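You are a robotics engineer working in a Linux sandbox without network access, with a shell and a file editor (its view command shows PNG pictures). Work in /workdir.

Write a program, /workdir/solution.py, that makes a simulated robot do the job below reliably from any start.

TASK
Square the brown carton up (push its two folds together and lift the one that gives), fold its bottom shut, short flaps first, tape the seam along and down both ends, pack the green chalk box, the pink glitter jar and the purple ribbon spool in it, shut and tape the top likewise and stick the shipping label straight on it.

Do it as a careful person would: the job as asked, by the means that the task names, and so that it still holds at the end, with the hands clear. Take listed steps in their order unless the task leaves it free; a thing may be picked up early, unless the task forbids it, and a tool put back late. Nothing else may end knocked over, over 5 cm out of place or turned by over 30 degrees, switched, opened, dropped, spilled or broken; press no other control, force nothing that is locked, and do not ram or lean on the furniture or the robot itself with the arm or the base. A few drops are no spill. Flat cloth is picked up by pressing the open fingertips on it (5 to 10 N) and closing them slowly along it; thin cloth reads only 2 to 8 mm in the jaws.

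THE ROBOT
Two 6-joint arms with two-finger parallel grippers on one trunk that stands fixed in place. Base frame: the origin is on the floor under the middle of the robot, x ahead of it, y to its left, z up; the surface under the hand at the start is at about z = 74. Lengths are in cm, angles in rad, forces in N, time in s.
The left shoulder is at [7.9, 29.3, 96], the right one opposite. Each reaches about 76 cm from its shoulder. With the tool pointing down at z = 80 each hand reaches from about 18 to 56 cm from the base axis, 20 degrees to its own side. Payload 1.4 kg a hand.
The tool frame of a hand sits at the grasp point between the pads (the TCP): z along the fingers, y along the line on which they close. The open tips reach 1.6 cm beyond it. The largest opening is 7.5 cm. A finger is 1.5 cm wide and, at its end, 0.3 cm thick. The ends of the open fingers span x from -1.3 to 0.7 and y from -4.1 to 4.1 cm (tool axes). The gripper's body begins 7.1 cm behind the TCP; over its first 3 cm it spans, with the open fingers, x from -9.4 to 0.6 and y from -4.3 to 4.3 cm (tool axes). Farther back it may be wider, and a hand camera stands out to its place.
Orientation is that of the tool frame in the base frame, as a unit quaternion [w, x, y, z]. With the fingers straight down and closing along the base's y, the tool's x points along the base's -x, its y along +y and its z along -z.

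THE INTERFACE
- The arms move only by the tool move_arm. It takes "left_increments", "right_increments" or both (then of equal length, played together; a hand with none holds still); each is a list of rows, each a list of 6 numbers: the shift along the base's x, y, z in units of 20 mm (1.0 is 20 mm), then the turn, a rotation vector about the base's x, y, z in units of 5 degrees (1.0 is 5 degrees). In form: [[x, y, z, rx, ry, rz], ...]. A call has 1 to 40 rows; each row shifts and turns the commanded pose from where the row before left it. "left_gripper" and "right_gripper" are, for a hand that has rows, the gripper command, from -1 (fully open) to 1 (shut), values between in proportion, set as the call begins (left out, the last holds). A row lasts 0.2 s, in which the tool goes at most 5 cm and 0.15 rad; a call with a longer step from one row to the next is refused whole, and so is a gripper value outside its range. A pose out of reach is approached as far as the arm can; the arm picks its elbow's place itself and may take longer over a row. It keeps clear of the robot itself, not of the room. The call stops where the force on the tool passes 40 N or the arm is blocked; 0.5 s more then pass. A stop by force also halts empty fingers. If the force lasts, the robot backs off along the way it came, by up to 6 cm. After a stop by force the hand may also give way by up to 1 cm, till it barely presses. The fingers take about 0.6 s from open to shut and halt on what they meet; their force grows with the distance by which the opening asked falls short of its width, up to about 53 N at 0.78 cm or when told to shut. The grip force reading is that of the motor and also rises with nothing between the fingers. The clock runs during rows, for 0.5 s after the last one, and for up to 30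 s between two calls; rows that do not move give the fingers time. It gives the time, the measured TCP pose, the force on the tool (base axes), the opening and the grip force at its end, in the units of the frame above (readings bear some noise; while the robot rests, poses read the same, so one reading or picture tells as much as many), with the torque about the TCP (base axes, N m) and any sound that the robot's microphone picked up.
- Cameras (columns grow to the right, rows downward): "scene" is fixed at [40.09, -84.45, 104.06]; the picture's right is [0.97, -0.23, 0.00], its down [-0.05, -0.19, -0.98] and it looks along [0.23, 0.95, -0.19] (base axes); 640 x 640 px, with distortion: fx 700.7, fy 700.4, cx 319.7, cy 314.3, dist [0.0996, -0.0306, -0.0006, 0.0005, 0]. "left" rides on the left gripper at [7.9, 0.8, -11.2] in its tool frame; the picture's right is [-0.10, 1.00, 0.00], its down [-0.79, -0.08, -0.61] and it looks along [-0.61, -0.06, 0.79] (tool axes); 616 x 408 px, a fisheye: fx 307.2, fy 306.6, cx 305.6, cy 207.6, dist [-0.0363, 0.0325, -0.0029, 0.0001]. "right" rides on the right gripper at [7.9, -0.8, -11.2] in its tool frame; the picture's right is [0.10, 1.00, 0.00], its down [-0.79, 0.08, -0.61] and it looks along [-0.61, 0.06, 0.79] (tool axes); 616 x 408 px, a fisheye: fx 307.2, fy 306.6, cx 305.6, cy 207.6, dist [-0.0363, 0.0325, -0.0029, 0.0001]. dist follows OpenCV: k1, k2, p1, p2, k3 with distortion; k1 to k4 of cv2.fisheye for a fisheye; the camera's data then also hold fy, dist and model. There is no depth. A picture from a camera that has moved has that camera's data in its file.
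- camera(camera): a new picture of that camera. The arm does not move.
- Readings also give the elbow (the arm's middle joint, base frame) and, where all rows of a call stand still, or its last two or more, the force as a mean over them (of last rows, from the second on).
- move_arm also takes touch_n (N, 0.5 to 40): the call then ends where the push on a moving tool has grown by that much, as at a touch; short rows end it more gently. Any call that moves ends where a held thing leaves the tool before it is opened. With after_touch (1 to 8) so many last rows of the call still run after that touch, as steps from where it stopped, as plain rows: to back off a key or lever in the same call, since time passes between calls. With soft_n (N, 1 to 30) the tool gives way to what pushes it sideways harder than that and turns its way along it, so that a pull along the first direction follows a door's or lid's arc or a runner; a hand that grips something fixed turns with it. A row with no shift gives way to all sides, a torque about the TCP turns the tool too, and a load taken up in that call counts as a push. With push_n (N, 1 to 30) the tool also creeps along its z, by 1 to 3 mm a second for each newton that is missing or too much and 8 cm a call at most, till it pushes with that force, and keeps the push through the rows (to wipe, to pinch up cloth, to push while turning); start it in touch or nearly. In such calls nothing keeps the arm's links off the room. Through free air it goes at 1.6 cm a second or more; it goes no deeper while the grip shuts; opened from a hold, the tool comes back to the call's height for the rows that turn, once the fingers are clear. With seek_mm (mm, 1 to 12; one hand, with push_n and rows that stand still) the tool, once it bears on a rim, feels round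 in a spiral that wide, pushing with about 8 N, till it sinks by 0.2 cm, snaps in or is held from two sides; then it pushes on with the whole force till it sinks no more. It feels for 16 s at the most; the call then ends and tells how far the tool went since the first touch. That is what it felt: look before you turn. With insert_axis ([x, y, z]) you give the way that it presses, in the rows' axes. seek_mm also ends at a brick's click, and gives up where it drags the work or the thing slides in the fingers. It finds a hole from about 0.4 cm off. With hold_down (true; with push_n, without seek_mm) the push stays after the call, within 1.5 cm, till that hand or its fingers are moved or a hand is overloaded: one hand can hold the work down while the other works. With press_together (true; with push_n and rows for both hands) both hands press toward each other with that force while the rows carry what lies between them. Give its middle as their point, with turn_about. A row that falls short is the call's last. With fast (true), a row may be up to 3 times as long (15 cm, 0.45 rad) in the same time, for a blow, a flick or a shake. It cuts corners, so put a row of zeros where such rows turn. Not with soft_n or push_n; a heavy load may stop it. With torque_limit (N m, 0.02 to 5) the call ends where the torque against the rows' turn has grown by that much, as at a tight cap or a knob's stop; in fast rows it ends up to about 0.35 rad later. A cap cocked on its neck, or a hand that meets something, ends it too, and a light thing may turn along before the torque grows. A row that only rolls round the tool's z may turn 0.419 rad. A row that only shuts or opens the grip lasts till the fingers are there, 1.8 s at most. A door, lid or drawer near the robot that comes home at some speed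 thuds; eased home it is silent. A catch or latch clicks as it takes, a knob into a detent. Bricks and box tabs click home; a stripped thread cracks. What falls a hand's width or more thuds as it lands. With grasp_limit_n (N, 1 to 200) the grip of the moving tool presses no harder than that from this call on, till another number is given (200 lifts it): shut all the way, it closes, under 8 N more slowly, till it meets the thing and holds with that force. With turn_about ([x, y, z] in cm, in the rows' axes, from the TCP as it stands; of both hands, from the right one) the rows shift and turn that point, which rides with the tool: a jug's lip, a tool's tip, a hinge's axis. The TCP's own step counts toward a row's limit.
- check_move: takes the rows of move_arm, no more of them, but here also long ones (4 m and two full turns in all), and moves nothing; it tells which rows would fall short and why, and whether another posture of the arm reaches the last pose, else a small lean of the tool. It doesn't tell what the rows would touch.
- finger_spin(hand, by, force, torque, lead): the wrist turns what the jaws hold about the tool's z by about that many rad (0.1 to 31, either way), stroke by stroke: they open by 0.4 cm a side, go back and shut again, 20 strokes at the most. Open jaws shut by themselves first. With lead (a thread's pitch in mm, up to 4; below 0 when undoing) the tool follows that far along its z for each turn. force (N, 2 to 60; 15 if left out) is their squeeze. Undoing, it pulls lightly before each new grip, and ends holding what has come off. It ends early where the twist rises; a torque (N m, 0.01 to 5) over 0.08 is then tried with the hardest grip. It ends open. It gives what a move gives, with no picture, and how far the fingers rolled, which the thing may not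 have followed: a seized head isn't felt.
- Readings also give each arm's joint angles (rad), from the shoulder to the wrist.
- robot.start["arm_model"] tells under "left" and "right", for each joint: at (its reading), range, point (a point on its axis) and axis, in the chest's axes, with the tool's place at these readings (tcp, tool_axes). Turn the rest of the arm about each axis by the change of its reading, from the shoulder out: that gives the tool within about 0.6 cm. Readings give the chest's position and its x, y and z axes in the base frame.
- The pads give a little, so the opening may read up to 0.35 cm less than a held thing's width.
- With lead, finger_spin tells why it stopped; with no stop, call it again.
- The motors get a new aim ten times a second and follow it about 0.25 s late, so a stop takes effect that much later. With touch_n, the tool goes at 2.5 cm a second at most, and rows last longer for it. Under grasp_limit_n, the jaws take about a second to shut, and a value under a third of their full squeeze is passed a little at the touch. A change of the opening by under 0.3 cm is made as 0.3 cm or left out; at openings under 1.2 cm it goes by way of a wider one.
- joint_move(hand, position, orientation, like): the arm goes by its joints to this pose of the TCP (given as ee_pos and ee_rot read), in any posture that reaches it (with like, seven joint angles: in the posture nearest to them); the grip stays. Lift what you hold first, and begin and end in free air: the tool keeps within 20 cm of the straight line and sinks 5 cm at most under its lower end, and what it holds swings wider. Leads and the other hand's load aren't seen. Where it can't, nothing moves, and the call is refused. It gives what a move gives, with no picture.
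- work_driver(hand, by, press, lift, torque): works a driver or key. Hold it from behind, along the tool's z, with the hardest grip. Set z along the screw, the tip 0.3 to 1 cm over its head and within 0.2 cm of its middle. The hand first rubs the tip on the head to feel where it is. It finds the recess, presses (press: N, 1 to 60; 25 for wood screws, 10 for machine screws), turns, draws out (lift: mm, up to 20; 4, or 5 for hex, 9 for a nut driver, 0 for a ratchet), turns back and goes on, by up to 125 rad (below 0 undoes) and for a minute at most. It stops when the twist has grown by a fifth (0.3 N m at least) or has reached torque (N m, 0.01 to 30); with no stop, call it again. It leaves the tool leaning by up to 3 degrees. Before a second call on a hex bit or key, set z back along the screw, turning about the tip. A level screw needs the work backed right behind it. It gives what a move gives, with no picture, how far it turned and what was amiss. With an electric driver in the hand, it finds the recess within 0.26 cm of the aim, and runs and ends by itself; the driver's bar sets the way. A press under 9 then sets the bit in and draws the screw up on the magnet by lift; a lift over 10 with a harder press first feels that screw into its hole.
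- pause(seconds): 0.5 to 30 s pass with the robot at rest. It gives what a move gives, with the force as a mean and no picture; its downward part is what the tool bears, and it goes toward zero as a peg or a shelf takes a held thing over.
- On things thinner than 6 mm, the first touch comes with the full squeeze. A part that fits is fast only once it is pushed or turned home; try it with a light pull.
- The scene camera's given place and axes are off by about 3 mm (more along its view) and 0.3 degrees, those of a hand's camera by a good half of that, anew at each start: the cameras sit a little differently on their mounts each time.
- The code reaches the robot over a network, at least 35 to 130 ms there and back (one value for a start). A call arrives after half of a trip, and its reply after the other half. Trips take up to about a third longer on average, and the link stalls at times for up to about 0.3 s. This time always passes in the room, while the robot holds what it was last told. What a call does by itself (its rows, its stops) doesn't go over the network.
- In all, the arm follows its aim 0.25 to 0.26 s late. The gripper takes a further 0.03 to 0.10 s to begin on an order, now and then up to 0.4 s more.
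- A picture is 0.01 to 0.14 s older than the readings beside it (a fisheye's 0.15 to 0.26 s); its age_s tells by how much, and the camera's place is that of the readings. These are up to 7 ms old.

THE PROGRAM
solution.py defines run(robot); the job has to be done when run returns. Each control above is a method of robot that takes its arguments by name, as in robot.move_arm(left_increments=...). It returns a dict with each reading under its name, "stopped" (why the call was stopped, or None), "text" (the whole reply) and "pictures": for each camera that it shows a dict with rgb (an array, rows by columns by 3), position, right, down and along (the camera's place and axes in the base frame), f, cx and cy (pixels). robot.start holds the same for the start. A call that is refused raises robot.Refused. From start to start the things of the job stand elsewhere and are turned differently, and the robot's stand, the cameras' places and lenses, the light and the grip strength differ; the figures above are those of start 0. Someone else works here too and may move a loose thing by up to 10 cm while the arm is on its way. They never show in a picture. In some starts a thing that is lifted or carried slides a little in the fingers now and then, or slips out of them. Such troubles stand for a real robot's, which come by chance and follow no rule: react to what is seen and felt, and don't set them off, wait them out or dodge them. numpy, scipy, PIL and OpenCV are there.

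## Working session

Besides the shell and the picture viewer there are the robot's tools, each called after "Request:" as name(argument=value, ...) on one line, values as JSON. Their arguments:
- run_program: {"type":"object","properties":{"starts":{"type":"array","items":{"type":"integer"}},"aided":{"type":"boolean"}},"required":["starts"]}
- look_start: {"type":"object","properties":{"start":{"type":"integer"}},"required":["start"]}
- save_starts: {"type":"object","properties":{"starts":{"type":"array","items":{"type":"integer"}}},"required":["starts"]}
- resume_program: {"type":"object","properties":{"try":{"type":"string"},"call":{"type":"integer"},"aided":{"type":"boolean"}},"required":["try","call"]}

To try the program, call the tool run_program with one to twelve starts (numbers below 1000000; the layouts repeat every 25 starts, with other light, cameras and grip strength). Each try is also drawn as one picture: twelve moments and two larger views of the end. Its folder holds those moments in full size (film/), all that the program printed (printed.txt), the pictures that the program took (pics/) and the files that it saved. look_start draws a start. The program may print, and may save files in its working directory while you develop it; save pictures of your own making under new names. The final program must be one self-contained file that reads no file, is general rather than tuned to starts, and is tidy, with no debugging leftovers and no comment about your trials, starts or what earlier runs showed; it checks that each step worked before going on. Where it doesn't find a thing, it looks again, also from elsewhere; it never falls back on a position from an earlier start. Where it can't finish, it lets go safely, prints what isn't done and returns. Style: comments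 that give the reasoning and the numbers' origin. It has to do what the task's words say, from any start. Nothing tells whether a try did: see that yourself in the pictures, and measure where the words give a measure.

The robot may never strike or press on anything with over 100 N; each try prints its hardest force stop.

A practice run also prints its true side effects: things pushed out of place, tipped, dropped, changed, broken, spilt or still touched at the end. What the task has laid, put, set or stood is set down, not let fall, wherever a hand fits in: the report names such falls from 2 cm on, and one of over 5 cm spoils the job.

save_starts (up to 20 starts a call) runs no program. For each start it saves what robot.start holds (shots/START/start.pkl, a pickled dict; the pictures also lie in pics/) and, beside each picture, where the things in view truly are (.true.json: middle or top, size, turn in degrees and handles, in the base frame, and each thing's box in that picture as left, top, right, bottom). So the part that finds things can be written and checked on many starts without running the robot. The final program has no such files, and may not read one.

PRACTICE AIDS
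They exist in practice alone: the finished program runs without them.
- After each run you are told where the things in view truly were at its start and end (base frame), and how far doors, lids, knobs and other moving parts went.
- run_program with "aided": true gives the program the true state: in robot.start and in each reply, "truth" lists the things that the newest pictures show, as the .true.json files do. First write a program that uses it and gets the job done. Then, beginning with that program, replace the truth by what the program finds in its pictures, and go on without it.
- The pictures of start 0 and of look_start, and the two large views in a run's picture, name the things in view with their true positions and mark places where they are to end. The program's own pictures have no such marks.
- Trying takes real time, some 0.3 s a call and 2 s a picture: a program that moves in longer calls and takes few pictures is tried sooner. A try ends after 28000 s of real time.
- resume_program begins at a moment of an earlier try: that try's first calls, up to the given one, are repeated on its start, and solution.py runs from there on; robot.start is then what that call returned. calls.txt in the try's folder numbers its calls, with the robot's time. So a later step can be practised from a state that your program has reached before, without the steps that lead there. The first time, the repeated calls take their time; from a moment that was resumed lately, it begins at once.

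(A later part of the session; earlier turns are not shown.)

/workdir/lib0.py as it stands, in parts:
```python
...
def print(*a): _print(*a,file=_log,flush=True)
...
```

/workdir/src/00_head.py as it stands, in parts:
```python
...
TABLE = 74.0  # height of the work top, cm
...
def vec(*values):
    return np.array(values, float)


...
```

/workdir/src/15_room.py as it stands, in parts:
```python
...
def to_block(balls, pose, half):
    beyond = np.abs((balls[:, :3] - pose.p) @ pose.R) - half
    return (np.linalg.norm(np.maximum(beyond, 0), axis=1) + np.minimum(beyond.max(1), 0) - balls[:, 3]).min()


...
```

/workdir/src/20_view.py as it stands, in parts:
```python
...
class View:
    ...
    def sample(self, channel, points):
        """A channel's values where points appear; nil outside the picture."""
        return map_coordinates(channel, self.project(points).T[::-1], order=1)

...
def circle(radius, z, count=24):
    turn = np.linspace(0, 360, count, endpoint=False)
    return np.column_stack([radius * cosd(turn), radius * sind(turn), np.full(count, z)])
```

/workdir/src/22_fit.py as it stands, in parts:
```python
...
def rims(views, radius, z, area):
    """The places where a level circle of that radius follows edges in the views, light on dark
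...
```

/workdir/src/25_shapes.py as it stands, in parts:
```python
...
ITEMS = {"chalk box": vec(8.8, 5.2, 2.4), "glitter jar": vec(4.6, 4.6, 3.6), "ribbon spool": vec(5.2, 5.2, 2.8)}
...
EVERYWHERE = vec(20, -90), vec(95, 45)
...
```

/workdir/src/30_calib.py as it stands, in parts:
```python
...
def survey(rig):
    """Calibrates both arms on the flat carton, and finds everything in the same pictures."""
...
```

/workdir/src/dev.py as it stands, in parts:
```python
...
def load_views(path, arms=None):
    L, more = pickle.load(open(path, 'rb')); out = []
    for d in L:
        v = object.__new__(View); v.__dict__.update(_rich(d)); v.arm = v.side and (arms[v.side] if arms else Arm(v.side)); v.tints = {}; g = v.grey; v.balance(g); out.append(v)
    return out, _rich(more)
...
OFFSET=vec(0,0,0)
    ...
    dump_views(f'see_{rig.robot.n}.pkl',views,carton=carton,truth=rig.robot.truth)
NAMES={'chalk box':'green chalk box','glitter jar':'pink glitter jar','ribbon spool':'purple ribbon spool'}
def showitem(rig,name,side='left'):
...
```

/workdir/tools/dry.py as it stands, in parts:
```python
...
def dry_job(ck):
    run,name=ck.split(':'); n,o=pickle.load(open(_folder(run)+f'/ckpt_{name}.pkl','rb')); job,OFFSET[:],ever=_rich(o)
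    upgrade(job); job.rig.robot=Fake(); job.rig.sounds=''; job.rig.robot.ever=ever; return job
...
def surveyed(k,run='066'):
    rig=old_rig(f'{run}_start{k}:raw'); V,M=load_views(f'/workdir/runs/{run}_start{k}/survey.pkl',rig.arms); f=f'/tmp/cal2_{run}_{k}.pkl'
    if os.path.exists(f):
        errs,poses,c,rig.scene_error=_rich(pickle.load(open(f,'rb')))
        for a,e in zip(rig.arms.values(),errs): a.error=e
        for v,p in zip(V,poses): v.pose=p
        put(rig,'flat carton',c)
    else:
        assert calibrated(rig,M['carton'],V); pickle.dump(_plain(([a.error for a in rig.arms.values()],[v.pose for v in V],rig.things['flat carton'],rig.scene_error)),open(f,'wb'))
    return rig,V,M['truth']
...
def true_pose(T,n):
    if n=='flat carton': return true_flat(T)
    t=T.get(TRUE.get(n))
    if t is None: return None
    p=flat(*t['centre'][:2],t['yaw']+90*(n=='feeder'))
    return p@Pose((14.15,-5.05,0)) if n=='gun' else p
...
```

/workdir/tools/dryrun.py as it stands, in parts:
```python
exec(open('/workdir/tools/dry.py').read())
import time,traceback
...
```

```bash
cd /workdir; ls runs/*/survey.pkl | wc -l; ls runs/*/survey.pkl | tr '\n' ' ' | sed 's/runs\///g; s/\/survey.pkl//g'; echo; cat tools/dry.py; cat src/20_view.py
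```

```text
98
066_start1 066_start11 066_start16 066_start18 066_start19 066_start24 066_start6 067_start16 067_start8 068_start13 068_start16 068_start8 079_start13 079_start16 079_start8 082_start13 082_start16 082_start3 082_start8 088_start100 088_start101 088_start102 088_start104 088_start105 088_start106 088_start107 088_start109 088_start110 088_start111 093_start112 093_start114 093_start115 093_start117 093_start118 093_start120 093_start121 093_start122 093_start123 095_start100 095_start101 095_start105 095_start114 095_start115 095_start118 095_start120 095_start121 095_start123 095_start124 096_start106 096_start119 098_start100 098_start101 098_start102 098_start103 098_start104 098_start105 098_start106 098_start107 098_start108 098_start111 098_start119 098_start121 104_start106 104_start108 104_start109 104_start110 104_start113 104_start116 104_start129 104_start131 104_start132 104_start136 104_start146 104_start149 109_start150 109_start151 109_start156 109_start160 109_start161 109_start165 109_start166 109_start167 109_start168 109_start170 109_start171 109_start174 110_start152 110_start153 110_start154 110_start155 110_start157 110_start158 110_start159 110_start162 110_start163 110_start164 110_start169 110_start172 
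exec(open('/workdir/tools/dev.py').read())
class Fake:
    n=0; truth={}; ever={}
    def pause(s,**k): return {}
def _dry_send(self,told,gaps=None,**o):
    for s in told:
        a=self.arms[s]; a.read=a.joints(a.aim)[0]
        if gaps and gaps.get(s) is not None: self.reply[s+'_finger_gap']=max(gaps[s],GRIPGAP.get(s,0))
    self.robot.n+=1; ROWS[0]+=len(told[s])
GRIPGAP={}; ROWS=[0]
Rig.send=_dry_send
def _dry_play(self,paths,gaps=None,*a,**o):
    out=''
    for s,P in paths.items():
        m=min(self.arms[s].joints(p)[1] for p in P); d=clearances(self,s,(gaps or {}).get(s))
        D=np.min([d(inverse(s,p)[0]) for p in P[::2]+P[-1:]],0); names=['ahead','arm']+list({**FIXED,**self.room})
        bad=[f'{n}={v:.1f}' for n,v in zip(names,D) if v<DRY_MIN[0] and n not in DRY_IGNORE]
        if m<DRY_MIN[1] or bad: out+=f' {s[0]} m={m:.2f} '+' '.join(bad)
        F=np.asarray((o.get('pushes') or (a and a[0]) or {}).get(s,self.arms[s].push),float); q=inverse(s,P[-1])[0]; e=(self.arms[s].load(q,F)/STIFFNESS)[:4]
        if np.abs(e).max()>0.105: out+=f' {s[0]} e={np.round(e,2).tolist()}'
    if out:
        import inspect; f=[x for x in inspect.stack()[1:7] if x.function not in('go','shift','grip','travel','_dry_play','rise')][0]
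        print(f'  dry#{self.robot.n} {f.function}:{f.lineno}',out)
    return _play(self,paths,gaps,*a,**o)
DRY_MIN=[0.5,0.03]; DRY_IGNORE={'table'}
Rig.play=_dry_play
def _folder(run): return sorted(glob.glob(f'/workdir/runs/{run}*'),key=len)[0]
def dry_job(ck):
    run,name=ck.split(':'); n,o=pickle.load(open(_folder(run)+f'/ckpt_{name}.pkl','rb')); job,OFFSET[:],ever=_rich(o)
    upgrade(job); job.rig.robot=Fake(); job.rig.sounds=''; job.rig.robot.ever=ever; return job
def old_rig(ck):
    run,name=ck.split(':'); n,o=pickle.load(open(_folder(run)+f'/ckpt_{name}.pkl','rb')); rig,S=_rich(o)
    rig.robot=Fake(); rig.things={}; rig.scene_error=Pose()
    for a in rig.arms.values(): a.holds=None
    return rig
def st(*a,**k): pass
note0=note
def note(*a):
    if not (a and (isinstance(a[0],dict) or str(a[0]).startswith("#"))): note0(*a)
true_box=lambda rig: Pose()
showerr=showpivots=showbox=checkpoint=dump_views=showgun=showitem=showlabel=showflat=angles_=compare=st
def surveyed(k,run='066'):
    rig=old_rig(f'{run}_start{k}:raw'); V,M=load_views(f'/workdir/runs/{run}_start{k}/survey.pkl',rig.arms); f=f'/tmp/cal2_{run}_{k}.pkl'
    if os.path.exists(f):
        errs,poses,c,rig.scene_error=_rich(pickle.load(open(f,'rb')))
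        for a,e in zip(rig.arms.values(),errs): a.error=e
        for v,p in zip(V,poses): v.pose=p
        put(rig,'flat carton',c)
    else:
        assert calibrated(rig,M['carton'],V); pickle.dump(_plain(([a.error for a in rig.arms.values()],[v.pose for v in V],rig.things['flat carton'],rig.scene_error)),open(f,'wb'))
    return rig,V,M['truth']
TRUE={**NAMES,'gun':'blue tape gun','feeder':'shipping label'}
def true_pose(T,n):
    if n=='flat carton': return true_flat(T)
    t=T.get(TRUE.get(n))
    if t is None: return None
    p=flat(*t['centre'][:2],t['yaw']+90*(n=='feeder'))
    return p@Pose((14.15,-5.05,0)) if n=='gun' else p
def topdown(rig,swept=None,marks=(),S=5,zmax=90):
    im=np.full((80*S,150*S,3),255,np.uint8); px=lambda p:(int((60-p[1])*S),int((90-p[0])*S))
    if swept is not None:
        for b in sorted(swept,key=lambda b:-(b[2]-b[3])):
            h=b[2]-b[3]-TABLE
            if h<zmax-TABLE: c=int(np.clip(120+h*9,120,245)); cv2.circle(im,px(b),max(1,int(b[3]*S)),(255,c,c),-1)
    for n,(p,h) in {**rig.room,'table':(rig.things['table'],vec(*TABLE_HALF,0))}.items():
        cv2.polylines(im,[cv2.convexHull(np.array([px(q) for q in p(cuboid(-h,h))],np.int32))],True,(0,0,0),1); cv2.putText(im,n[:5],px(p.p),0,0.4,(0,0,160))
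    for p,c in marks: cv2.circle(im,px(p),2,c,-1)
    for g in (1,-1): cv2.circle(im,px((6,30*g)),7*S,(0,0,0))
    for x in range(20,90,10): cv2.putText(im,str(x),px((x,60)),0,0.35,(0,120,0))
    for y in range(-80,60,10): cv2.putText(im,str(y),px((11,y)),0,0.35,(0,120,0))
    return im
def truth_of(k):
    import json; T={}
    for f in glob.glob(f'/workdir/shots/{k}/pics/*.true.json'):
        d=json.load(open(f)); T.update({t['name'].replace('brown carton ',''):t for t in (d if isinstance(d,list) else next(v for v in d.values() if isinstance(v,list)))})
    return T
Rig.catch_up=lambda s,side: None


# ---------------------------------------------------------------- pictures

# Colours as (log R/G, log B/G) against the grey table, which takes out the light and the
# camera's cast, and the angle (degrees) by which a pixel's hue may differ. Read off pictures.
TINTS = {"card": (0.21, -0.31, 12), "orange": (0.42, -0.8, 12), "blue": (-0.47, 0.42, 20),
         "green": (-0.6, -0.27, 20), "slate": (-0.08, 0.12, 35)}


class View:
    """A picture and its camera: projection both ways, and where each colour is."""

    def __init__(self, picture, arm=None, reading=None):
        self.rgb = np.asarray(picture["rgb"])[..., :3]
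        self.focal = vec(picture["f"], picture.get("fy", picture["f"]))
        self.centre = vec(picture["cx"], picture["cy"])
        self.dist = np.array(picture.get("dist", np.zeros(5)), float)
        self.fisheye = picture.get("model") == "fisheye"
        self.pose = Pose(picture["position"], np.column_stack([picture[k] for k in ("right", "down", "along")]))
        self.arm = arm
        if arm is not None:
            self.mount = reading.inv() @ self.pose
            self.q, self.flex = arm.read, arm.flex(arm.read, arm.push)
            self.pose = self.placed(arm.error)
        self.hidden = np.zeros(self.rgb.shape[:2], np.uint8)
        self.tints = {}

    def placed(self, error):
        return self.arm.true_pose(self.q, self.flex, error) @ self.mount

    def project(self, points, pose=None):
        pose = pose or self.pose
        local, k = (np.atleast_2d(points) - pose.p) @ pose.R, self.dist
        if self.fisheye:
            r = np.hypot(local[:, 0], local[:, 1]) + 1e-9
            t = np.minimum(np.arctan2(r, local[:, 2]), 1.6)
            xy = local[:, :2] * (t * np.polyval([k[3], k[2], k[1], k[0], 1], t * t) / r)[:, None]
        else:
            xy = np.clip(local[:, :2] / np.maximum(local[:, 2:], 1e-3), -1.2, 1.2)
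            a, b = xy.T
            r2 = a * a + b * b
            xy = xy * np.polyval([k[4], k[1], k[0], 1], r2)[:, None] + np.column_stack(
                [2 * k[2] * a * b + k[3] * (r2 + 2 * a * a), k[2] * (r2 + 2 * b * b) + 2 * k[3] * a * b])
        return xy * self.focal + self.centre

    def sample(self, channel, points):
        """A channel's values where points appear; nil outside the picture."""
        return map_coordinates(channel, self.project(points).T[::-1], order=1)

    def hide(self, groups):
        """Marks what the arms cover. groups: lists of balls, each list a convex piece."""
        for balls in groups:
            rays = balls[:, :3] - self.pose.p
            far = np.linalg.norm(rays, axis=1)
            seen = (rays @ self.pose.R[:, 2] > 0.3 * far) & (far > balls[:, 3] + 1)
            if seen.any():
                radii = self.focal[0] * np.tan(np.arcsin(balls[seen, 3] / far[seen]).clip(0, 0.8))
                rims = self.project(balls[seen, :3])[:, None] + radii[:, None, None] * circle(1, 0, 12)[:, :2]
                cv2.fillConvexPoly(self.hidden, cv2.convexHull(rims.reshape(-1, 2).astype(np.int32)), 1)

    def balance(self, last):
        """Measures colours against the table's, or against last where too little of it is in view."""
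        rgb = gaussian_filter(self.rgb.astype(np.float32), (0.7, 0.7, 0)) + 3
        spots = table_grid(vec(35, -60), vec(65, 25), 1.0).reshape(-1, 3)
        seen = np.column_stack([self.sample(rgb[..., k] * (1 - self.hidden), spots) for k in range(3)])
        seen = seen[(seen.min(1) > 60) & (seen.max(1) < (1.35 if last is None else 1.12) * (seen / (1 if last is None else last / last[1])).min(1))]
        self.grey = last
        if len(seen) > 300 or last is None:
            self.grey = np.median(seen[seen[:, 1] > 0.7 * np.percentile(seen[:, 1], 80)], 0) if len(seen) else np.full(3, 140.0)
        rgb /= self.grey
        self.light, self.chroma = rgb[..., 1], np.log(rgb[..., ::2] / rgb[..., 1:2])

    def tint(self, name):
        """For each pixel: 1 where it has that colour, -1 where it has another, 0 where one cannot tell."""
        if name not in self.tints:
            strength = np.linalg.norm(self.chroma, axis=2)
            if name == "white":  # 1.5 times as bright as the table and more; the closing fills in print
                score = 6 * (cv2.morphologyEx(self.light, cv2.MORPH_CLOSE, np.ones((5, 5))) - 1.25 - strength)
            elif name == "table":
                score = np.minimum(25 * (0.09 - strength), 6 * np.minimum(self.light - 0.45, 1.3 - self.light))
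            else:
                *colour, spread = TINTS[name]
                along, across = (self.chroma @ np.array([colour, (-colour[1], colour[0])]).T / np.dot(colour, colour)).transpose(2, 0, 1)
                off = np.degrees(np.abs(np.arctan2(across, along)))
                score = np.minimum(4 * along - (3 if name == "orange" else 2), 3 * (1 - off / spread))
                if name == "slate":
                    score = np.minimum(score, 8 * (0.7 - self.light))
            black = (self.light < 0.5) & (strength < 0.09) | (self.light < 0.1)  # grippers, print, the lens's rim
            self.tints[name] = np.where(black | (self.hidden > 0), 0, np.clip(score, -1, 1)).astype(np.float32)
        return self.tints[name]

    def edges(self, channel, points, outward, along, reach, least):
        """For points on a model's edges: the pixel within reach px where channel drops most
        on the way out, the edge's normal in the picture, and whether the drop is over least."""
        pixels = self.project(points)
        tangent = self.project(points + 0.1 * along) - pixels
        normal = tangent[:, ::-1] * (1, -1) / (np.linalg.norm(tangent, axis=1)[:, None] + 1e-9)
        normal *= np.sign(((self.project(points + 0.1 * outward) - pixels) * normal).sum(1))[:, None]
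        t = np.arange(-reach - 2, reach + 2.01, 0.5)
        track = pixels[:, None] + normal[:, None] * t[None, :, None]
        values = map_coordinates(channel, [track[..., 1], track[..., 0]], order=1, cval=np.nan)
        drop = np.nan_to_num(values[:, :-4] - values[:, 4:])
        i, rows = np.clip(drop.argmax(1), 1, drop.shape[1] - 2), np.arange(len(points))
        a, b, c = drop[rows, i - 1], drop[rows, i], drop[rows, i + 1]
        offset = t[i + 2] + 0.5 * np.clip((a - c) / (2 * (a - 2 * b + c) - 1e-9), -1, 1)
        return pixels + normal * offset[:, None], normal, b > least

    def brown(self):
        """Red less blue: high on card, about nil on the grey table and on the card's dark edges."""
        rgb = self.rgb.astype(np.float32)
        return gaussian_filter(rgb[..., 0] - rgb[..., 2], 0.7)


def sample_edges(segments, spacing=0.7):
    """(start, end, outward) segments as points with their outward and along directions."""
    points, outward, along = [], [], []
    for a, b, out in segments:
        a, b = np.asarray(a, float), np.asarray(b, float)
        for t in np.linspace(0, 1, int(np.linalg.norm(b - a) / spacing) + 2):
            points.append(a + t * (b - a))
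            outward.append(out)
            along.append(unit(b - a))
    return np.array(points), np.array(outward, float), np.array(along)


def table_grid(low, high, step, z=TABLE):
    """Points on a level, as an array by x and y."""
    x, y = np.meshgrid(np.arange(low[0], high[0], step), np.arange(low[1], high[1], step), indexing="ij")
    return np.stack([x, y, np.full_like(x, z)], axis=2)


def circle(radius, z, count=24):
    turn = np.linspace(0, 360, count, endpoint=False)
    return np.column_stack([radius * cosd(turn), radius * sind(turn), np.full(count, z)])
```

```bash
cd /workdir; cat > /tmp/rimset.py <<'EOF'
exec(open('/workdir/tools/dry.py').read())
import sys
runs=[f.split('/')[-2] for f in sorted(glob.glob('/workdir/runs/*/survey.pkl')) if f.split('/')[-2]>='088']
k=int(sys.argv[1]); out=[]
for run in runs[k::2]:
    try:
        job=dry_job(run+':1'); rig=job.rig
        V,M=load_views(f'/workdir/runs/{run}/survey.pkl',rig.arms); T=M['truth']
    except Exception as e:
        print(run,'skip',repr(e)[:80]); continue
    for name in ('glitter jar','ribbon spool'):
        radius=ITEMS[name][0]/2; t=true_pose(T,name)
        if t is None: continue
        for place,share in rims(V,radius,TABLE+ITEMS[name][2],EVERYWHERE):
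            top = place + np.vstack([circle(part * radius, 0) for part in (0.2, 0.5, 0.72, 0.8, 0.88)])
            vs=[view for view in V if view.sample(1.0 - view.hidden, top).mean() > 0.6]
            hues = [[view.sample(view.chroma[..., k], top) for k in (0, 1)] for view in vs]
            if hues:
                purple, colourful = np.median([(np.percentile(hue[1], 85), np.percentile(np.abs(hue), 85)) for hue in hues], 0)
                light=np.median([np.median(v.sample(v.light,top)) for v in vs])
                d={o:float(to_block(vec(*place,1)[None],*b)) for o,b in rig.room.items() if o not in (name,'glitter jar')}
                o=min(d,key=d.get)
                out.append((run,name,place[:2].tolist(),float(share),len(vs),float(purple),float(colourful),float(light),o,d[o],float(np.linalg.norm(place[:2]-t.p[:2]-OFFSET[:2]*0))))
    pickle.dump(out,open(f'/tmp/rimset{k}.pkl','wb'))
EOF
(python3 /tmp/rimset.py 0 > /tmp/rim0.log 2>&1 &) ; (python3 /tmp/rimset.py 1 > /tmp/rim1.log 2>&1 &) ; cat tools/sum.sh; sed -n 1,200p runs/110_start157/log.txt | cut -c1-190 | grep -v '^ *#' | head -120
```

```text
#!/bin/bash
# sum.sh NNN [pattern]: troubles of each start of a run
for d in /workdir/runs/$1_*; do echo "## $(basename $d) last: $(grep '=====' $d/log.txt | tail -1)"; grep -E "TROUBLE|CRASH|!!|SOUND${2:+|$2}" $d/log.txt | cut -c1-${W:-210} | head -${N:-12}; done
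  sees flat carton [ 51.1 -18.3 112.7] 0.87 3
calibration 20 0.79 [ 48.3 -19.  114.7]
  sees leaflet [78.1 -6.6 -0.5] 0.63 20
  sees feeder [58.4 18.6 40. ] 0.64 20
  sees gun [ 79.  -48.7  -0.9] 0.67 20
  sees chalk box [39.6 15.9 41.7] 0.45 20
  sees ribbon spool [51.1 34.6  0. ] 0.4 20
  sees ribbon spool [50.4 33.2  0. ] 0.28 10
TROUBLE the ribbon spool is not to be found ['survey:take_stock(rig, views)', 'take_stock:find(rig, name, "left")', 'find:raise Trouble(f"the {name} is not to be ']
  sees flat carton [ 48.1 -19.4 115.2] 0.87 3
calibration 19 0.41 [ 48.8 -18.8 113.1]
  sees leaflet [78.6 -7.  -1.7] 0.63 20
  sees feeder [60.5 18.7 35.7] 0.8 20
  sees gun [ 78.6 -49.   -1.8] 0.7 20
  sees chalk box [40.5 16.3 45.5] 0.68 20
  sees ribbon spool [52.8 35.1  0. ] 0.59 20
  sees glitter jar [40.6  3.7  0. ] 0.57 20
offset [-1.9  0.4  0. ]
CKPT 1 101 193.4
===== 1 make room
  place to fold and tape [ 46.5 -13.  137. ] 1.12
  place to fold and tape [ 50.  -14.5 137. ] 1.2
  place to pack [40.  0. 60.] 0.86
  stand 23 90 left [135, 1]
  place to square the carton [ 48. -19.  92.] 0.96
  CPU 101 30.59 MB 476
  hover 103 chalk box [ 0.1 -0.2  0.1] 0.78
      err -0.2 -0.4 yaw 0.6
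  hover 109 chalk box [ 0.1 -0.1 -0. ] 0.84
      err -0.3 -0.5 yaw 0.6
    chalk box in box 35.8 0.6 10.7 tilt 0 in hand -1.9 0.5 0.4
  moves chalk box left [40.7 16.2 45.6] [36. 32.  0.] 3
  hover 121 glitter jar [ 0.2 -0.1  0. ] 0.61
      err 0.0 0.3 
  hover 127 glitter jar [0.7 0.3 0. ] 0.51
      err 0.7 0.3 
    glitter jar in box 24.4 1.2 6.2 tilt 0 in hand -0.4 -0.4 1.4
  moves glitter jar left [40.8  3.5  0. ] [42. 24. 20.] 3
  place to lay the gun [ 62.  -62.9  24. ] 1.09
  place to lay the gun aside [ 53.  -62.9  24. ] 1.05
  sees gun [ 78.  -49.6  -3.1] 0.7 2
  hover 143 gun [-0.   0.4  1.1] 0.72
      err 0.0 -0.2 yaw 0.1
  hover 146 gun [0.7 0.7 1.5] 0.7
      err -0.5 0.2 yaw 1.6
    gun centre off 0.4 -0.1 0.4 yaw -2.0 tilt 1
    gun centre off 0.1 0.1 -0.3 yaw 23.0 tilt 1
      err -0.1 0.1 yaw 1.0
      err -0.1 0.1 yaw 1.0
  sees gun [ 53.6 -63.5  21.8] 0.75 2
CKPT 2 160 319.1
===== 2 square the carton
  sees flat carton [ 48.9 -18.8 113.3] 0.91 3
  confirm [ 2.1 -0.   0.9] 0.91 0.77
TROUBLE the carton has been moved ['drag_flat:confirm_flat(rig)', 'confirm_flat:confirm_place(rig, carton, carton.p, lam', 'confirm_place:raise Trouble("the carton has been moved']
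  sees flat carton [ 48.9 -18.8 113.4] 0.9 3
  sees flat carton [ 49.  -19.3  96.1] 0.92 3
  confirm [ 1.9 -0.1  0.8] 0.96 0.81
  sees flat carton [ 48.8 -19.2  94.8] 0.92 3
  !! margin 211 right -0.01 [-0.4  1.4  0.5  1.5  0.9 -0.3]
  ERR 212 right [-0.008, 0.038, -0.101, 0.168] travel
  catch up 212 right False [ 1.7 -0.5 -1.8] [-2.3 -5.  -0.2]
  !! margin 212 right -0.01 [-0.4  1.4  0.4  1.5  0.8 -0.4]
  ERR 213 right [-0.005, 0.023, -0.072, 0.146] catch_up
  !! margin 213 right 0.0 [-0.4  1.4  0.4  1.5  0.8 -0.4]
  ERR 214 right [-0.004, 0.049, -0.051, 0.141] both
  STOP 215 row 1 (row 1: joint 4 at its end (1 is at the shoulder); short by 0.4 cm and 0.035 rad)
TROUBLE row 1 (row 1: joint 4 at its end (1 is at the shoulder); short by 0.4 cm and 0.035 rad) ['square_up:rig.settle(*SIDES)', 'settle:self.send(told)']
  catch up 221 left False [-0.1 -0.3  0.7] [-0.4  0.  -0.7]
  ERR 223 right [0.046, -0.036, 0.135, -0.272] travel
  catch up 223 right False [-4.   1.5  2.1] [ 6.6  7.6 -7.2]
  sees flat carton [ 48.7 -19.   94.7] 0.92 3
  !! margin 230 right 0.0 [-0.4  1.1  0.5  1.5  0.9 -0.5]
  ERR 231 right [-0.003, 0.037, -0.067, 0.176] travel
  catch up 231 right True [ 2.3 -1.1 -1.1] [-3.1 -7.1 -0.1]
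  !! margin 231 right 0.01 [-0.4  1.4  0.5  1.5  0.8 -0.4]
  ERR 232 right [-0.003, 0.028, -0.131, 0.118] catch_up
  ERR 234 right [0.001, 0.046, -0.129, 0.132] settle
  ERR 235 right [0.005, 0.083, -0.213, 0.188] settle
  ERR 236 right [-0.002, 0.109, -0.236, 0.22] settle
  confirm [ 1.9 -0.2 -0.6] 0.85 0.73
  ERR 238 right [-0.004, 0.13, -0.212, 0.22] both
{'left': array([18.3,  0.2,  0.3]), 'right': array([-19.5,  -2.7,   0.3])}
  ERR 239 right [-0.003, 0.082, -0.205, 0.217] both
  STOP 240 row 2 (row 2: joint 4 at its end (1 is at the shoulder); short by 0.7 cm and 0.035 rad)
TROUBLE row 2 (row 2: joint 4 at its end (1 is at the shoulder); short by 0.7 cm and 0.035 rad) ['square_up:both(x, z, rest=1)', 'both:rig.play({side: rig.line(side, flat_cart']
  ERR 259 left [0.004, 0.022, -0.15, 0.193] travel
  catch up 259 left False [ 0.   1.1 -2.3] [ 4.2 -1.8  1.2]
  ERR 261 right [0.016, -0.034, 0.143, -0.269] travel
  catch up 261 right False [-3.2  1.9  2.4] [ 6.   7.2 -5.6]
  sees flat carton [ 48.7 -19.   94.6] 0.92 3
  ERR 269 right [-0.001, 0.044, -0.095, 0.133] travel
  ERR 271 right [0.003, 0.058, -0.096, 0.127] settle
  ERR 272 right [0.008, 0.077, -0.129, 0.196] settle
  ERR 273 right [0.007, 0.067, -0.116, 0.208] settle
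  confirm [ 1.9 -0.4 -0.8] 0.83 0.71
  ERR 275 right [0.012, 0.119, -0.152, 0.221] both
{'left': array([18.3,  0. ,  0.3]), 'right': array([-19.2,  -2. ,  -0. ])}
  ERR 276 right [0.009, 0.058, -0.13, 0.203] both
{'left': array([18.4, -0.2,  0.3]), 'right': array([-16.2,   2. ,   0.5])}
TROUBLE a fingertip rides on the carton ['square_up:raise Trouble("a fingertip rides on the ']
  sees gun [ 53.6 -63.7  21.2] 0.75 2
  hover 292 gun [0.6 0.5 1.7] 0.77
      err -0.8 -0.2 yaw -0.0
  hover 298 gun [0.2 1.2 2.5] 0.79
      err -0.8 0.4 yaw 2.4
    gun centre off -0.9 0.1 -0.1 yaw 23.0 tilt 0
    gun centre off -0.5 0.0 0.7 yaw -3.0 tilt 1
      err -0.9 0.1 yaw 1.1
      err -0.9 0.1 yaw 1.1
  sees gun [ 77.1 -49.6  -2.4] 0.69 2
CKPT 12 310 604.9
===== 12 END
```

```bash
cd /workdir; cat src/38_square.py
```

```text
# ---------------------------------------------------------------- squaring

def measure_flat(rig):
    """The flat carton's place, to a millimetre or two, from its outline in both hands' pictures."""
    carton = rig.things["flat carton"]
    views = [view for side in SIDES for view in islice(outlooks(rig, side, carton.p, (32, 40, 48), through=["flat carton"]), 1)]
    if not recognise(rig, views + [rig.look("scene")], "flat carton"):
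        find(rig, "flat carton", "right")
    carton = rig.things["flat carton"]
    matches = [(view, match) for view in views if (match := match_flat(view, carton))]
    if matches:
        def misses(numbers):
            return np.concatenate([((view.project(flat(*numbers)(points)) - pixels) * normals).sum(1) for view, (points, pixels, normals) in matches])

        put(rig, "flat carton", flat(*least_squares(misses, numbers_of(carton)).x))
    showflat(rig, len(matches))  # DEV
    return rig.things["flat carton"]


def confirm_flat(rig):
    carton = rig.things["flat carton"]
    confirm_place(rig, carton, carton.p, lambda place: posed(place, SHAPES["flat carton"]), 0.08)


def sliding_way(now, goal):
    """The flat carton is first shifted, then turned on the spot."""
    shifted = Pose(goal.p, now.R)
    return [a.toward(b, t) for a, b in ((now, shifted), (shifted, goal)) for t in (0.25, 0.5, 0.75, 1)]


def drag_flat(rig, goal):
    """Presses fingertips on the flat carton, where they grip better than the table does, and slides
    it toward goal. One hand shifts it; it takes two, far apart, to turn it, by 40 degrees at a time."""
    now = rig.things["flat carton"]
    if np.linalg.norm(goal.p - now.p) > 4:
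        goal, spots = Pose(goal.p, now.R), [{"right": vec(x, y, 0.6)} for x, y in ((0, 0), (7, 0), (-7, 0), (0, 6), (0, -6))]
    else:
        goal = Pose(goal.p, rot(Z, np.clip(heading(now.R.T @ goal.R[:, 0]), -40, 40)) @ now.R)
        spots = [{side: vec(g * x, g * y, 0.6) for side, g in SIDES.items()}
                 for x, y in product((-14, -8, 8, 14), (-9, 0, 9)) if (now.R @ (x, y, 0))[1] > 7]
    way = [now.toward(goal, t) for t in np.linspace(0, 1, 5)]

    def grips_at(side, spot):
        """The eight easiest ways to touch a spot: their ease, the grip, and the arm's balls along the way."""
        borne = on_table(rig, np.array([pose(spot) for pose in way])) / 2  # beyond the table's edge the carton would tip
        grips = [(min(1.2, borne, ease(rig, side, [pose @ grip for pose in way[::2]], 0, ("flat carton", "table"))) - lean / 100, grip)
                 for lean in (0, 15, 30, 45) for grip in (tip_at(spot, aslant(bearing, lean)) for bearing in range(0, 360, 30))]
        return [(score, grip, [arm_balls(side, inverse(side, pose @ grip)[0], hand_balls(0)) for pose in way[::2]])
                for score, grip in sorted(grips, key=lambda option: -option[0])[:8]]

    def merit(hands):
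        scores, grips, balls = zip(*hands)
        lever = np.linalg.norm(grips[0](TIP)[:2])
        if len(hands) == 1:
            return scores[0] - 0.02 * lever
        return min(*scores, min(map(to_balls, *balls)) - 1.5) + 0.06 * lever

    for side in SIDES:
        park(rig, side)
    hands = max((hands for option in spots for hands in product(*(grips_at(*spot) for spot in option.items()))), key=merit)
    grips = {side: grip for side, (_, grip, _) in zip(spots[0], hands)}

    def move(poses, up=0.0, speed=1.0, **options):
        paths = {side: rig.line(side, *[pose @ grip + up * Z for pose in poses], speed=speed, spin=0.06) for side, grip in grips.items()}
        count = max(map(len, paths.values()))
        rig.play({side: [path[k * len(path) // count] for k in range(count)] for side, path in paths.items()}, **options)

    for side, grip in grips.items():
        travel(rig, side, eased(rig, side, now @ grip + 4 * Z), gap=0)
    confirm_flat(rig)
    move([now], speed=0.7)
    move([now] * 3, pushes=dict.fromkeys(grips, -4.5 * Z))
    put(rig, "flat carton", goal)
    move(way[1:], rest=2)
    # The soft arms end about 1 cm short, which is made up for.
    goal += -np.mean([rig.lag(side) for side in grips], 0).clip(-1.5, 1.5) * (1, 1, 0)
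    move([goal], rest=2)
    move([goal] * 2, pushes=dict.fromkeys(grips, NO_PUSH))
    move([goal], 4)


FOLD = 17.35  # from the flat carton's middle to the middle of a fingertip that touches a fold
SQUARED = 8.3  # from there to the squared carton's: 6.8 by its sizes, and the left hand gives way by the rest


def fold_tool(side, x, z):
    """Fingertips at a fold, in the flat carton's frame: the hand slants away from the carton, one
    finger above the other, so that the raised fold lodges between their tips."""
    g = SIDES[side]
    return tip_at(vec(x, 0, z), rot(Z, 10 * g) @ axes(vec(-g, 0, -1), x=Y))


def rising_fold(angle, x=-FOLD, z=0.0):
    """The right hand where the raised fold is when the short walls (14 cm) stand at that angle."""
    return fold_tool("right", x + 14 * (1 - cosd(angle)), z + 14 * sind(angle))


def square_up(rig):
    """The left hand backs the low fold; the right pushes the other toward it and lifts it. Returns
    the carton as it should then lie."""
    flat_carton = rig.things["flat carton"]
    u = flat_carton.R[:, 0]

    def both(x, z, **options):
        rig.play({side: rig.line(side, flat_carton @ fold_tool(side, x[side], z[side]), speed=0.4) for side in SIDES}, **options)

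    def tips():
        return {side: flat_carton.inv()(rig.where(side)(TIP)) for side in SIDES}

    def arc(first, last, force, sink, backed=True):
        angles = np.linspace(first, last, int(abs(last - first) / 4) + 2)[1:]
        path = [flat_carton @ rising_fold(a, x["right"] + (a > 90), floor["right"] - sink) for a in angles]
        rig.play({"right": path, "left": [rig.aim("left")]}, pushes={"right": force, "left": backed * (-(force @ u) * u - 2 * Z)})
        st(rig, f"arc {last}"); angles_(rig)  # DEV

    x = {side: g * (FOLD + 0.9) for side, g in SIDES.items()}
    for side, gap in (("left", 0), ("right", 0.7)):
        travel(rig, side, flat_carton @ fold_tool(side, x[side], 3.5), gap=gap)
    both(x, dict.fromkeys(SIDES, 2.0))
    rig.settle(*SIDES)
    confirm_flat(rig)
    # The table gives the tips' true height. The right one then slides the carton against the left,
    # just clear of the table: pressed on it, it would jam, and any higher ride up onto the card.
    z = dict.fromkeys(SIDES, -0.8)
    both(x, z, pushes={"left": -2 * Z})
    floor = {side: tip[2] for side, tip in tips().items()}
    st(rig, "table"); note(tips())  # DEV
    z["right"] = floor["right"] + 0.1
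    both(x, z, rest=1)
    x["right"] = tips()["left"][0] - 2 * FOLD + 0.4
    both(x, z, rest=1)
    st(rig, "touch"); note(tips())  # DEV
    if any(tip[2] > floor[side] + 0.4 for side, tip in tips().items()):
        raise Trouble("a fingertip rides on the carton")
    z["right"] = floor["right"] - 0.5
    both(x, z, rest=1)
    touching = tips()
    # The folds give from about 12 N on, and need 10 N till the walls stand at 40 degrees.
    rig.play({side: [rig.aim(side)] * 5 for side in SIDES}, pushes={"left": -16 * u - 3 * Z, "right": 15 * u - Z}, rest=2)
    st(rig, "push"); note(tips())  # DEV
    x = {side: tip[0] for side, tip in touching.items()}
    for first, last, force in ((0, 10, 16), (10, 22, 15), (22, 40, 10), (40, 60, 4), (60, 90, 2)):
        arc(first, last, force * unit(u * (20 + 14 * cosd(last)) - Z * 14 * sind(last)), 0.5 + min(1, last / 60))
        if np.linalg.norm(rig.lag("right")) > 4.5:
            raise Trouble("the carton did not open")
    # Creases spring back by two fifths, so the walls are bent on to 135 degrees and held there.
    # For that the right fingers straddle the fold and press down, and the left hand makes way.
    rig.go("right", flat_carton @ rising_fold(90, x["right"] + 1, floor["right"] + 0.3), gap=3.5, speed=0.5, rest=1)
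    arc(90, 91, u - 8 * Z, 0.9)
    arc(91, 102, u - 10 * Z, 0.9)
    rig.go("left", rig.aim("left") + (4 * u + Z), push=NO_PUSH)
    rig.go("left", rig.aim("left") + (4 * u + 9 * Z))
    arc(102, 124, -7 * Z, 0.9, backed=False)
    rig.robot.pause(seconds=30)
    arc(124, 85, NO_PUSH, 0.9, backed=False)
    rig.shift("right", 4 * Z - 4 * u)
    del rig.room["flat carton"]
    return Carton(flat_carton @ Pose(SQUARED * X))
```

```bash
cd /workdir; grep -h '^calibration' runs/0[89]*/log.txt runs/1*/log.txt | awk '{print $3}' | sort | uniq -c; grep -h '^offset' runs/09[58]*/log.txt runs/1*/log.txt | sort | uniq -c | sort -k3 | tr '\n' ' '; grep -n "scene_error" src/*.py; cat src/10_arm.py
```

```text
      1 0.33
      3 0.34
      2 0.35
      3 0.36
      1 0.37
      1 0.38
      9 0.39
      5 0.4
      6 0.41
      6 0.42
      5 0.43
      7 0.44
      9 0.45
      4 0.46
      7 0.47
      4 0.48
      1 0.5
      2 0.51
      1 0.52
      2 0.53
      2 0.54
      2 0.55
      3 0.56
      1 0.57
      2 0.58
      1 0.6
      1 0.79
      1 0.92
      1 offset [ 0.4 -0.3  0. ]       1 offset [ 0.4 -0.4  0. ]       1 offset [ 0.5 -0.4  0. ]       2 offset [-0.   0.9  0. ]       2 offset [-0.2 -0.   0. ]       1 offset [-0.3  0.   0. ]       1 offset [-0.3  0.9  0. ]       1 offset [-0.3 -0.6  0. ]       1 offset [-0.4  0.7  0. ]       1 offset [-0.4 -0.3  0. ]       1 offset [-0.4 -1.   0. ]       1 offset [-0.5  0.3  0. ]       1 offset [-0.5  1.1  0. ]       1 offset [-0.5 -0.   0. ]       1 offset [-0.5 -0.2  0. ]       2 offset [-0.6  0.3  0. ]       1 offset [-0.6  0.4  0. ]       1 offset [-0.6 -0.2  0. ]       2 offset [-0.7  0.6  0. ]       1 offset [-0.7  0.8  0. ]       1 offset [-0.7  1.   0. ]       1 offset [-0.7  1.1  0. ]       1 offset [-0.8  0.6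  0. ]       2 offset [-0.8  0.8  0. ]       2 offset [-0.8 -0.3  0. ]       1 offset [-0.9  0.1  0. ]       2 offset [-0.9  0.4  0. ]       1 offset [-0.9  0.8  0. ]       1 offset [-0.9  1.3  0. ]       2 offset [-0.9 -0.4  0. ]       1 offset [-1.   0.2  0. ]       1 offset [-1.   0.5  0. ]       1 offset [-1.   0.9  0. ]       1 offset [-1.1  0.7  0. ]       1 offset [-1.3  0.   0. ]       1 offset [-1.3  0.2  0. ]       1 offset [-1.3 -0.1  0. ]       2 offset [-1.4 -0.7  0. ]       1 offset [-1.6 -0.1  0. ]       1 offset [-1.7  0.4  0. ]       1 offset [-1.9  0.4  0. ]       1 offset [-2.1  0.2  0. ]       1 offset [0.  0.6 0. ]       1 offset [0.  0.9 0. ]       1 offset [0.1 0.3 0. ]       1 offset [0.1 0.9 0. ]       1 offset [0.2 0.9 0. ]       1 offset [0.5 0.5 0. ]       1 offset [0.9 1.2 0. ] src/10_arm.py:141:        self.scene_error = Pose()  # where the fixed camera is, from where it is said to be
src/10_arm.py:287:            view.pose = view.pose @ self.scene_error
src/30_calib.py:75:    rig.scene_error = Pose(u[30:33] * spread[30:33], exp(u[33:36] * spread[33:]))
src/30_calib.py:119:        view.pose = view.placed(view.arm.error) if view.arm else view.pose @ rig.scene_error


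# ---------------------------------------------------------------- the arms
# Link lengths and joint ranges are those of robot.start["arm_model"], reduced to
# the six joints that move: turret, shoulder, elbow, wrist pitch, wrist swing, roll.

UPPER, FORE, FORE_BEND = 26.4, np.hypot(24.5, 6.0), np.arctan2(6.0, 24.5)
WRIST, HAND, HAND_SIDE = 7.4, 16.63, 4.4
LOW = vec(-2.583, -1.536, 0.035, -1.536, 0.035, -2.059)
HIGH = vec(3.019, 2.059, 3.054, 1.536, 3.107, 2.059)
AHEAD = np.array([[0, 0, 1.0], [0, 1, 0], [-1, 0, 0]])  # the tool with a straight wrist
# The servos act as springs (N m/rad: force reading against lag) with dry friction
# (N m: lag at rest times stiffness). Both are fed forward.
STIFFNESS = vec(80, 80, 80, 10, 10, 10)
FRICTION = vec(0.33, 1.05, 0.8, 0.105, 0.095, 0.07)
# Beyond the encoders the links bend (rad per N m) and have a little play (rad).
BENDING = np.radians([0.1, 0.11, 0.06, 0.45, 0.45, 0.45])
PLAY = np.radians([0.16, 0.04, 0.04, 0.03, 0.07, 0.0])
CAMERA = vec(7.9, 0, -11.2)  # about where a hand's camera sits in the tool frame


def inverse(side, pose):
    """Joint angles for a tool pose, and how far (rad) they are from any limit (< 0: no reach)."""
    g, R = SIDES[side], pose.R
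    w = pose.p - HAND * R[:, 2] - HAND_SIDE * R[:, 0] - (6, 30 * g, 96)
    turret = np.arctan2(w[1], w[0])
    c, s = np.cos(turret), np.sin(turret)
    M = np.array([[c, s, 0], [-s, c, 0], [0, 0, 1]]) @ R @ AHEAD.T
    swing, roll = np.arcsin(np.clip(M[1, 0], -1, 1)), np.arctan2(-M[1, 2], M[1, 1])
    pitch = (np.arctan2(-M[2, 0], M[0, 0]) + np.pi / 2) % (2 * np.pi) - np.pi / 2
    r, h = np.hypot(w[0], w[1]) - 2 - WRIST * np.cos(pitch), w[2] + WRIST * np.sin(pitch)
    span = np.hypot(r, h)
    bend = np.arccos(np.clip((span ** 2 - UPPER ** 2 - FORE ** 2) / (2 * UPPER * FORE), -1, 1))
    shoulder = np.arctan2(r, h) - np.arctan2(FORE * np.sin(bend), UPPER + FORE * np.cos(bend))
    elbow = bend + FORE_BEND
    q = vec(-g * turret, shoulder, elbow, pitch + np.pi / 2 - shoulder - elbow,
            np.pi / 2 + g * swing, -g * roll)
    return q, min((q - LOW).min(), (HIGH - q).min(), (UPPER + FORE - span) / 10)


def chain(side, q):
    """The tool pose, and a point on each joint's axis and its direction."""
    g = SIDES[side]
    out, across = vec(np.cos(q[0]), -g * np.sin(q[0]), 0), vec(g * np.sin(q[0]), np.cos(q[0]), 0)
    base = vec(6, 30 * g, 96)
    shoulder = base + 2 * out
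    elbow = shoulder + UPPER * (np.sin(q[1]) * out + np.cos(q[1]) * Z)
    lean = q[1] + q[2] - FORE_BEND
    wrist = elbow + FORE * (np.sin(lean) * out + np.cos(lean) * Z)
    lean = q[1] + q[2] + q[3]
    ahead = np.sin(lean) * out + np.cos(lean) * Z
    up = np.cross(ahead, across)
    hub = wrist + WRIST * ahead
    z = np.sin(q[4]) * ahead - g * np.cos(q[4]) * across
    y0 = np.cross(up, z)
    x, y = -np.cos(q[5]) * up - g * np.sin(q[5]) * y0, np.cos(q[5]) * y0 - g * np.sin(q[5]) * up
    pose = Pose(hub + HAND * z + HAND_SIDE * x, np.column_stack([x, y, z]))
    return (pose, np.array([base, shoulder, elbow, wrist, hub, hub]),
            np.array([-g * Z, across, across, across, g * up, -g * z]))


def forward(side, q):
    return chain(side, q)[0]


def torques(side, q, force, point):
    """Joint torques (N m) of a force (N, base axes) at a point of the tool (tool frame)."""
    pose, points, directions = chain(side, q)
    return (np.cross(pose(point) - points, force) * directions).sum(1) / 100


def own_weight(side, q):
    """Joint torques of the arm's own weight; rough masses, as they only scale BENDING."""
    pose, points, directions = chain(side, q)
    places = [points[1:3].mean(0), points[2:4].mean(0), points[3:5].mean(0), points[4],
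              points[4] + 7 * pose.R[:, 2]]
    total = np.zeros(6)
    for carried_by, mass, place in zip((2, 3, 4, 4, 6), (1.4, 1.0, 0.45, 0.35, 0.75), places):
        moment = (np.cross(place - points, -9.81 * mass * Z) * directions).sum(1) / 100
        total[:carried_by] += moment[:carried_by]
    return total


class Arm:
    """One arm: what it is told, where it is meant to be, and how its readings err."""

    def __init__(self, side):
        self.side = side
        self.error = np.zeros(15)  # joint zeros (rad), hand mount (cm, rad), arm's foot (cm)
        self.told, self.sure = None, True  # the robot's commanded pose, and whether it is known for certain
        self.aim = None  # where the tool is truly meant to be
        self.outlook = None  # the last aim that was only for a picture, and may be given up
        self.read = None  # joint readings at the last reply
        self.way = np.zeros(6)  # way in which each joint last went, -1 to 1
        self.trim = np.zeros(6)  # what settling has added to the joint commands
        self.weight, self.weight_at = 0.0, np.zeros(3)  # N, and its place in the tool frame
        self.holds = None  # the name of what the hand carries, and the grip on it
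        self.held = np.zeros((0, 4))  # balls (tool frame) round that
        self.push, self.push_at = np.zeros(3), TIP  # force that the tool is to exert

    def empty(self):
        self.holds, self.held, self.weight, self.push_at = None, np.zeros((0, 4)), 0.0, TIP

    def load(self, q, push):
        return (torques(self.side, q, -self.weight * Z, self.weight_at)
                - torques(self.side, q, push, self.push_at))

    def flex(self, q, push):
        return BENDING * (own_weight(self.side, q) + self.load(q, push)) - PLAY * self.way

    def true_pose(self, q, flex, error=None):
        e = self.error if error is None else error
        return forward(self.side, q + e[:6] + flex) @ Pose(e[6:9], exp(e[9:12])) + e[12:]

    def where(self):
        return self.true_pose(self.read, self.flex(self.read, self.push))

    def joints(self, pose, push=None):
        """The readings at which the tool is truly at pose, and their margin to the limits."""
        e = self.error
        q, margin = inverse(self.side, (pose + -e[12:]) @ Pose(e[6:9], exp(e[9:12])).inv())
        reach = margin if q[2] < FORE_BEND + 0.6 else 1.0
        q = q - e[:6] - self.flex(q, self.push if push is None else push)
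        return q, min(reach, (q - LOW).min(), (HIGH - q).min())

    def command(self, q, push):
        """Joint commands that hold the readings q against friction and load."""
        return q + self.trim + (FRICTION * self.way - self.load(q, push)) / STIFFNESS


class Rig:
    """Moves both arms in true coordinates."""

    def __init__(self, robot):
        self.robot = robot
        self.arms = {side: Arm(side) for side in SIDES}
        self.things = {}  # name -> where each thing was last seen or put
        self.homes = {}  # name -> where a tool was first taken from
        self.room = {}  # name -> the block that it takes up
        self.greys = {}  # camera -> the table's colour in its last picture
        self.scene_error = Pose()  # where the fixed camera is, from where it is said to be
        self.doubted = None  # the place that the fixed camera last said the carton had left
        self.sounds = ""  # all that the microphone has picked up
        self.take(robot.start)
        for side, arm in self.arms.items():
            arm.told, arm.aim = self.reading(side), arm.where()

    def reading(self, side):
        w, x, y, z = self.reply[side + "_ee_rot"]
        return Pose(self.reply[side + "_ee_pos"], Rotation.from_quat([x, y, z, w]).as_matrix())

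    def take(self, reply):
        self.reply = reply
        self.sounds += " ".join(str(text) for name, text in reply.items() if "hear" in name)
        for side, arm in self.arms.items():
            arm.read = inverse(side, self.reading(side))[0]

    def where(self, side):
        return self.arms[side].where()

    def aim(self, side):
        return self.arms[side].aim

    def gap(self, side):
        return self.reply[side + "_finger_gap"]

    def margin(self, side, pose):
        return self.arms[side].joints(pose)[1]

    def play(self, paths, gaps=None, pushes=None, rest=0, **options):
        """Runs paths (side -> a pose for each row). gaps: jaw openings, cm. pushes: forces that
        the tools are to exert by the last row."""
        count = max(len(path) for path in paths.values())
        told = {}
        for side, path in paths.items():
            arm = self.arms[side]
            first, last = arm.push, np.asarray((pushes or {}).get(side, arm.push), float)
            before, told[side] = arm.joints(arm.aim)[0], []
            for k in range(count + rest):
                push = first + (last - first) * min(1, (k + 1) / count)
                q, margin = arm.joints(path[min(k, len(path) - 1)], push)
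                arm.sure &= margin > 0
                arm.way = np.clip(arm.way + (q - before) / 0.002, -1, 1)
                before = q
                told[side].append(forward(side, np.clip(arm.command(q, push), LOW + 0.015, HIGH - 0.015)))
            arm.aim, arm.push = path[-1], last
        self.send(told, gaps, **options)

    def send(self, told, gaps=None, **options):
        rows = {side: [] for side in told}
        for poses in zip(*told.values()):
            steps = {}
            for side, pose in zip(told, poses):
                arm = self.arms[side]
                steps[side] = np.r_[pose.p - arm.told.p, log(pose.R @ arm.told.R.T)]
                arm.told = pose
            # A row may go 5 cm and 0.15 rad at most; longer ones are split.
            parts = max(int(max(np.linalg.norm(s[:3]) / 4.9, np.linalg.norm(s[3:]) / 0.148)) + 1
                        for s in steps.values())
            for side, step in steps.items():
                rows[side] += [(np.r_[step[:3] / 2, np.degrees(step[3:]) / 5] / parts).tolist()] * parts
        for first in range(0, len(rows[side]), 40):
            call = dict(options)
            for side in told:
                call[side + "_increments"] = rows[side][first:first + 40]
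                if gaps and gaps.get(side) is not None:
                    call[side + "_gripper"] = float(np.clip(1 - 2 * gaps[side] / 7.5, -1, 1))
            self.take(self.robot.move_arm(**call))
            why = self.reply["stopped"] or " ".join(
                str(text) for name, text in self.reply.items() if "out of reach" in name)
            if why:
                # The robot has moved its commanded pose back to the tool; after a stop, in both arms.
                for side in SIDES if self.reply["stopped"] else told:
                    arm = self.arms[side]
                    arm.told, arm.trim, arm.way = self.reading(side), np.zeros(6), np.zeros(6)
                    arm.aim, arm.push, arm.sure = arm.where(), NO_PUSH, False
                raise Halted(why)

    def line(self, side, *poses, speed=2.0, spin=0.1, start=None):
        """Straight path through poses, at speed cm and spin rad a row."""
        path, a = [], start or self.aim(side)
        for b in poses:
            n = int(np.ceil(max(np.linalg.norm(b.p - a.p) / speed, np.linalg.norm(log(b.R @ a.R.T)) / spin, 1)))
            path += [a.toward(b, k / n) for k in range(1, n + 1)]
            a = b
        return path

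    def swing(self, side, pose, speed=3.5, spin=0.13, start=None):
        """Path on which the joints turn evenly: it never leaves their ranges."""
        a, b = inverse(side, start or self.aim(side))[0], inverse(side, pose)[0]
        fine = [forward(side, a + (b - a) * t) for t in np.linspace(0, 1, 9)]
        n = 8 * max(max(np.linalg.norm(v.p - u.p) / speed, np.linalg.norm(log(v.R @ u.R.T)) / spin)
                    for u, v in zip(fine, fine[1:]))
        n = max(1, int(np.ceil(n)))
        return [forward(side, a + (b - a) * k / n) for k in range(1, n)] + [pose]

    def go(self, side, *poses, speed=2.0, spin=0.1, gap=None, push=None, **options):
        self.play({side: self.line(side, *poses, speed=speed, spin=spin)}, {side: gap},
                         None if push is None else {side: push}, **options)

    def shift(self, side, by, **options):
        self.go(side, self.aim(side) + np.asarray(by, float), **options)

    def grip(self, side, gap, **options):
        """A row that does not move the arm at all lasts till the jaws are there."""
        self.send({side: [self.arms[side].told] * 3}, {side: gap}, **options)

    def lag(self, side, point=TIP):
        """How far a point of the tool is from where it is meant to be."""
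        return self.where(side)(point) - self.aim(side)(point)

    def catch_up(self, side):
        """After a stop or at the end of its reach the robot changes its commanded pose and does not say
        to what. In free air that shows as a lag beyond what friction explains, and the record is made good."""
        arm = self.arms[side]
        meant, got = forward(side, arm.joints(arm.aim)[0]), self.reading(side)
        if not (alike(meant, got, 1.5, 5) if arm.sure else alike(meant, got, 0.5, 2.5)):
            note("  catch up", self.robot.n, side, arm.sure, got.p - meant.p, np.degrees(log(got.R @ meant.R.T)))  # DEV
            arm.told = Pose(arm.told.p + got.p - meant.p, got.R @ meant.R.T @ arm.told.R)
            self.play({side: [arm.aim] * 3})
        arm.sure = True

    def settle(self, *sides, within=0.12, point=TIP, tries=3):
        """In free air: trims the joint commands till the tools are where they are meant to be."""
        for _ in range(tries):
            told = {}
            for side in sides:
                if np.linalg.norm(self.lag(side, point)) > within:
                    arm = self.arms[side]
                    q = arm.joints(arm.aim)[0]
                    miss = q - arm.read
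                    way = np.where(np.abs(miss) > 0.0015, np.sign(miss), arm.way)
                    # A joint that must go on is told to go farther; one that must turn back
                    # has its friction fed the other way, and keeps half of what it overshot.
                    arm.trim += np.where(np.abs(miss) > 0.0015, np.where(way * arm.way > 0, 1.0, 0.3), 0) * miss
                    arm.way = way
                    told[side] = [forward(side, np.clip(arm.command(q, arm.push), LOW + 0.015, HIGH - 0.015))] * 2
            if not told:
                break
            self.send(told)

    def look(self, name):
        """A picture, with a hand camera's place made good by the arm's calibration."""
        picture = self.robot.camera(camera=name)["pictures"][name]
        view = View(picture, self.arms.get(name), self.reading(name) if name in SIDES else None)
        if name not in SIDES:
            view.pose = view.pose @ self.scene_error
        for side, arm in self.arms.items():
            hand = placed(self.where(side), hand_balls(self.gap(side)))
            links, count = arm_balls(side, arm.read, np.zeros((0, 4))), len(FINGER_BALLS)
            view.hide([hand[:count], hand[count:2 * count], hand[2 * count:2 * count + 9]])
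            view.hide([np.array([(6, 30 * SIDES[side], z, 5.5) for z in (90, 98)])])  # its turret
            if arm.holds and arm.holds[0] != "label":
                view.hide([placed(self.where(side), arm.held)])
            if side != name:
                view.hide([hand[2 * count:], links[:4], links[3:10], links[9:]])
        view.balance(self.greys.get(name))
        self.greys[name] = view.grey
        return view
```

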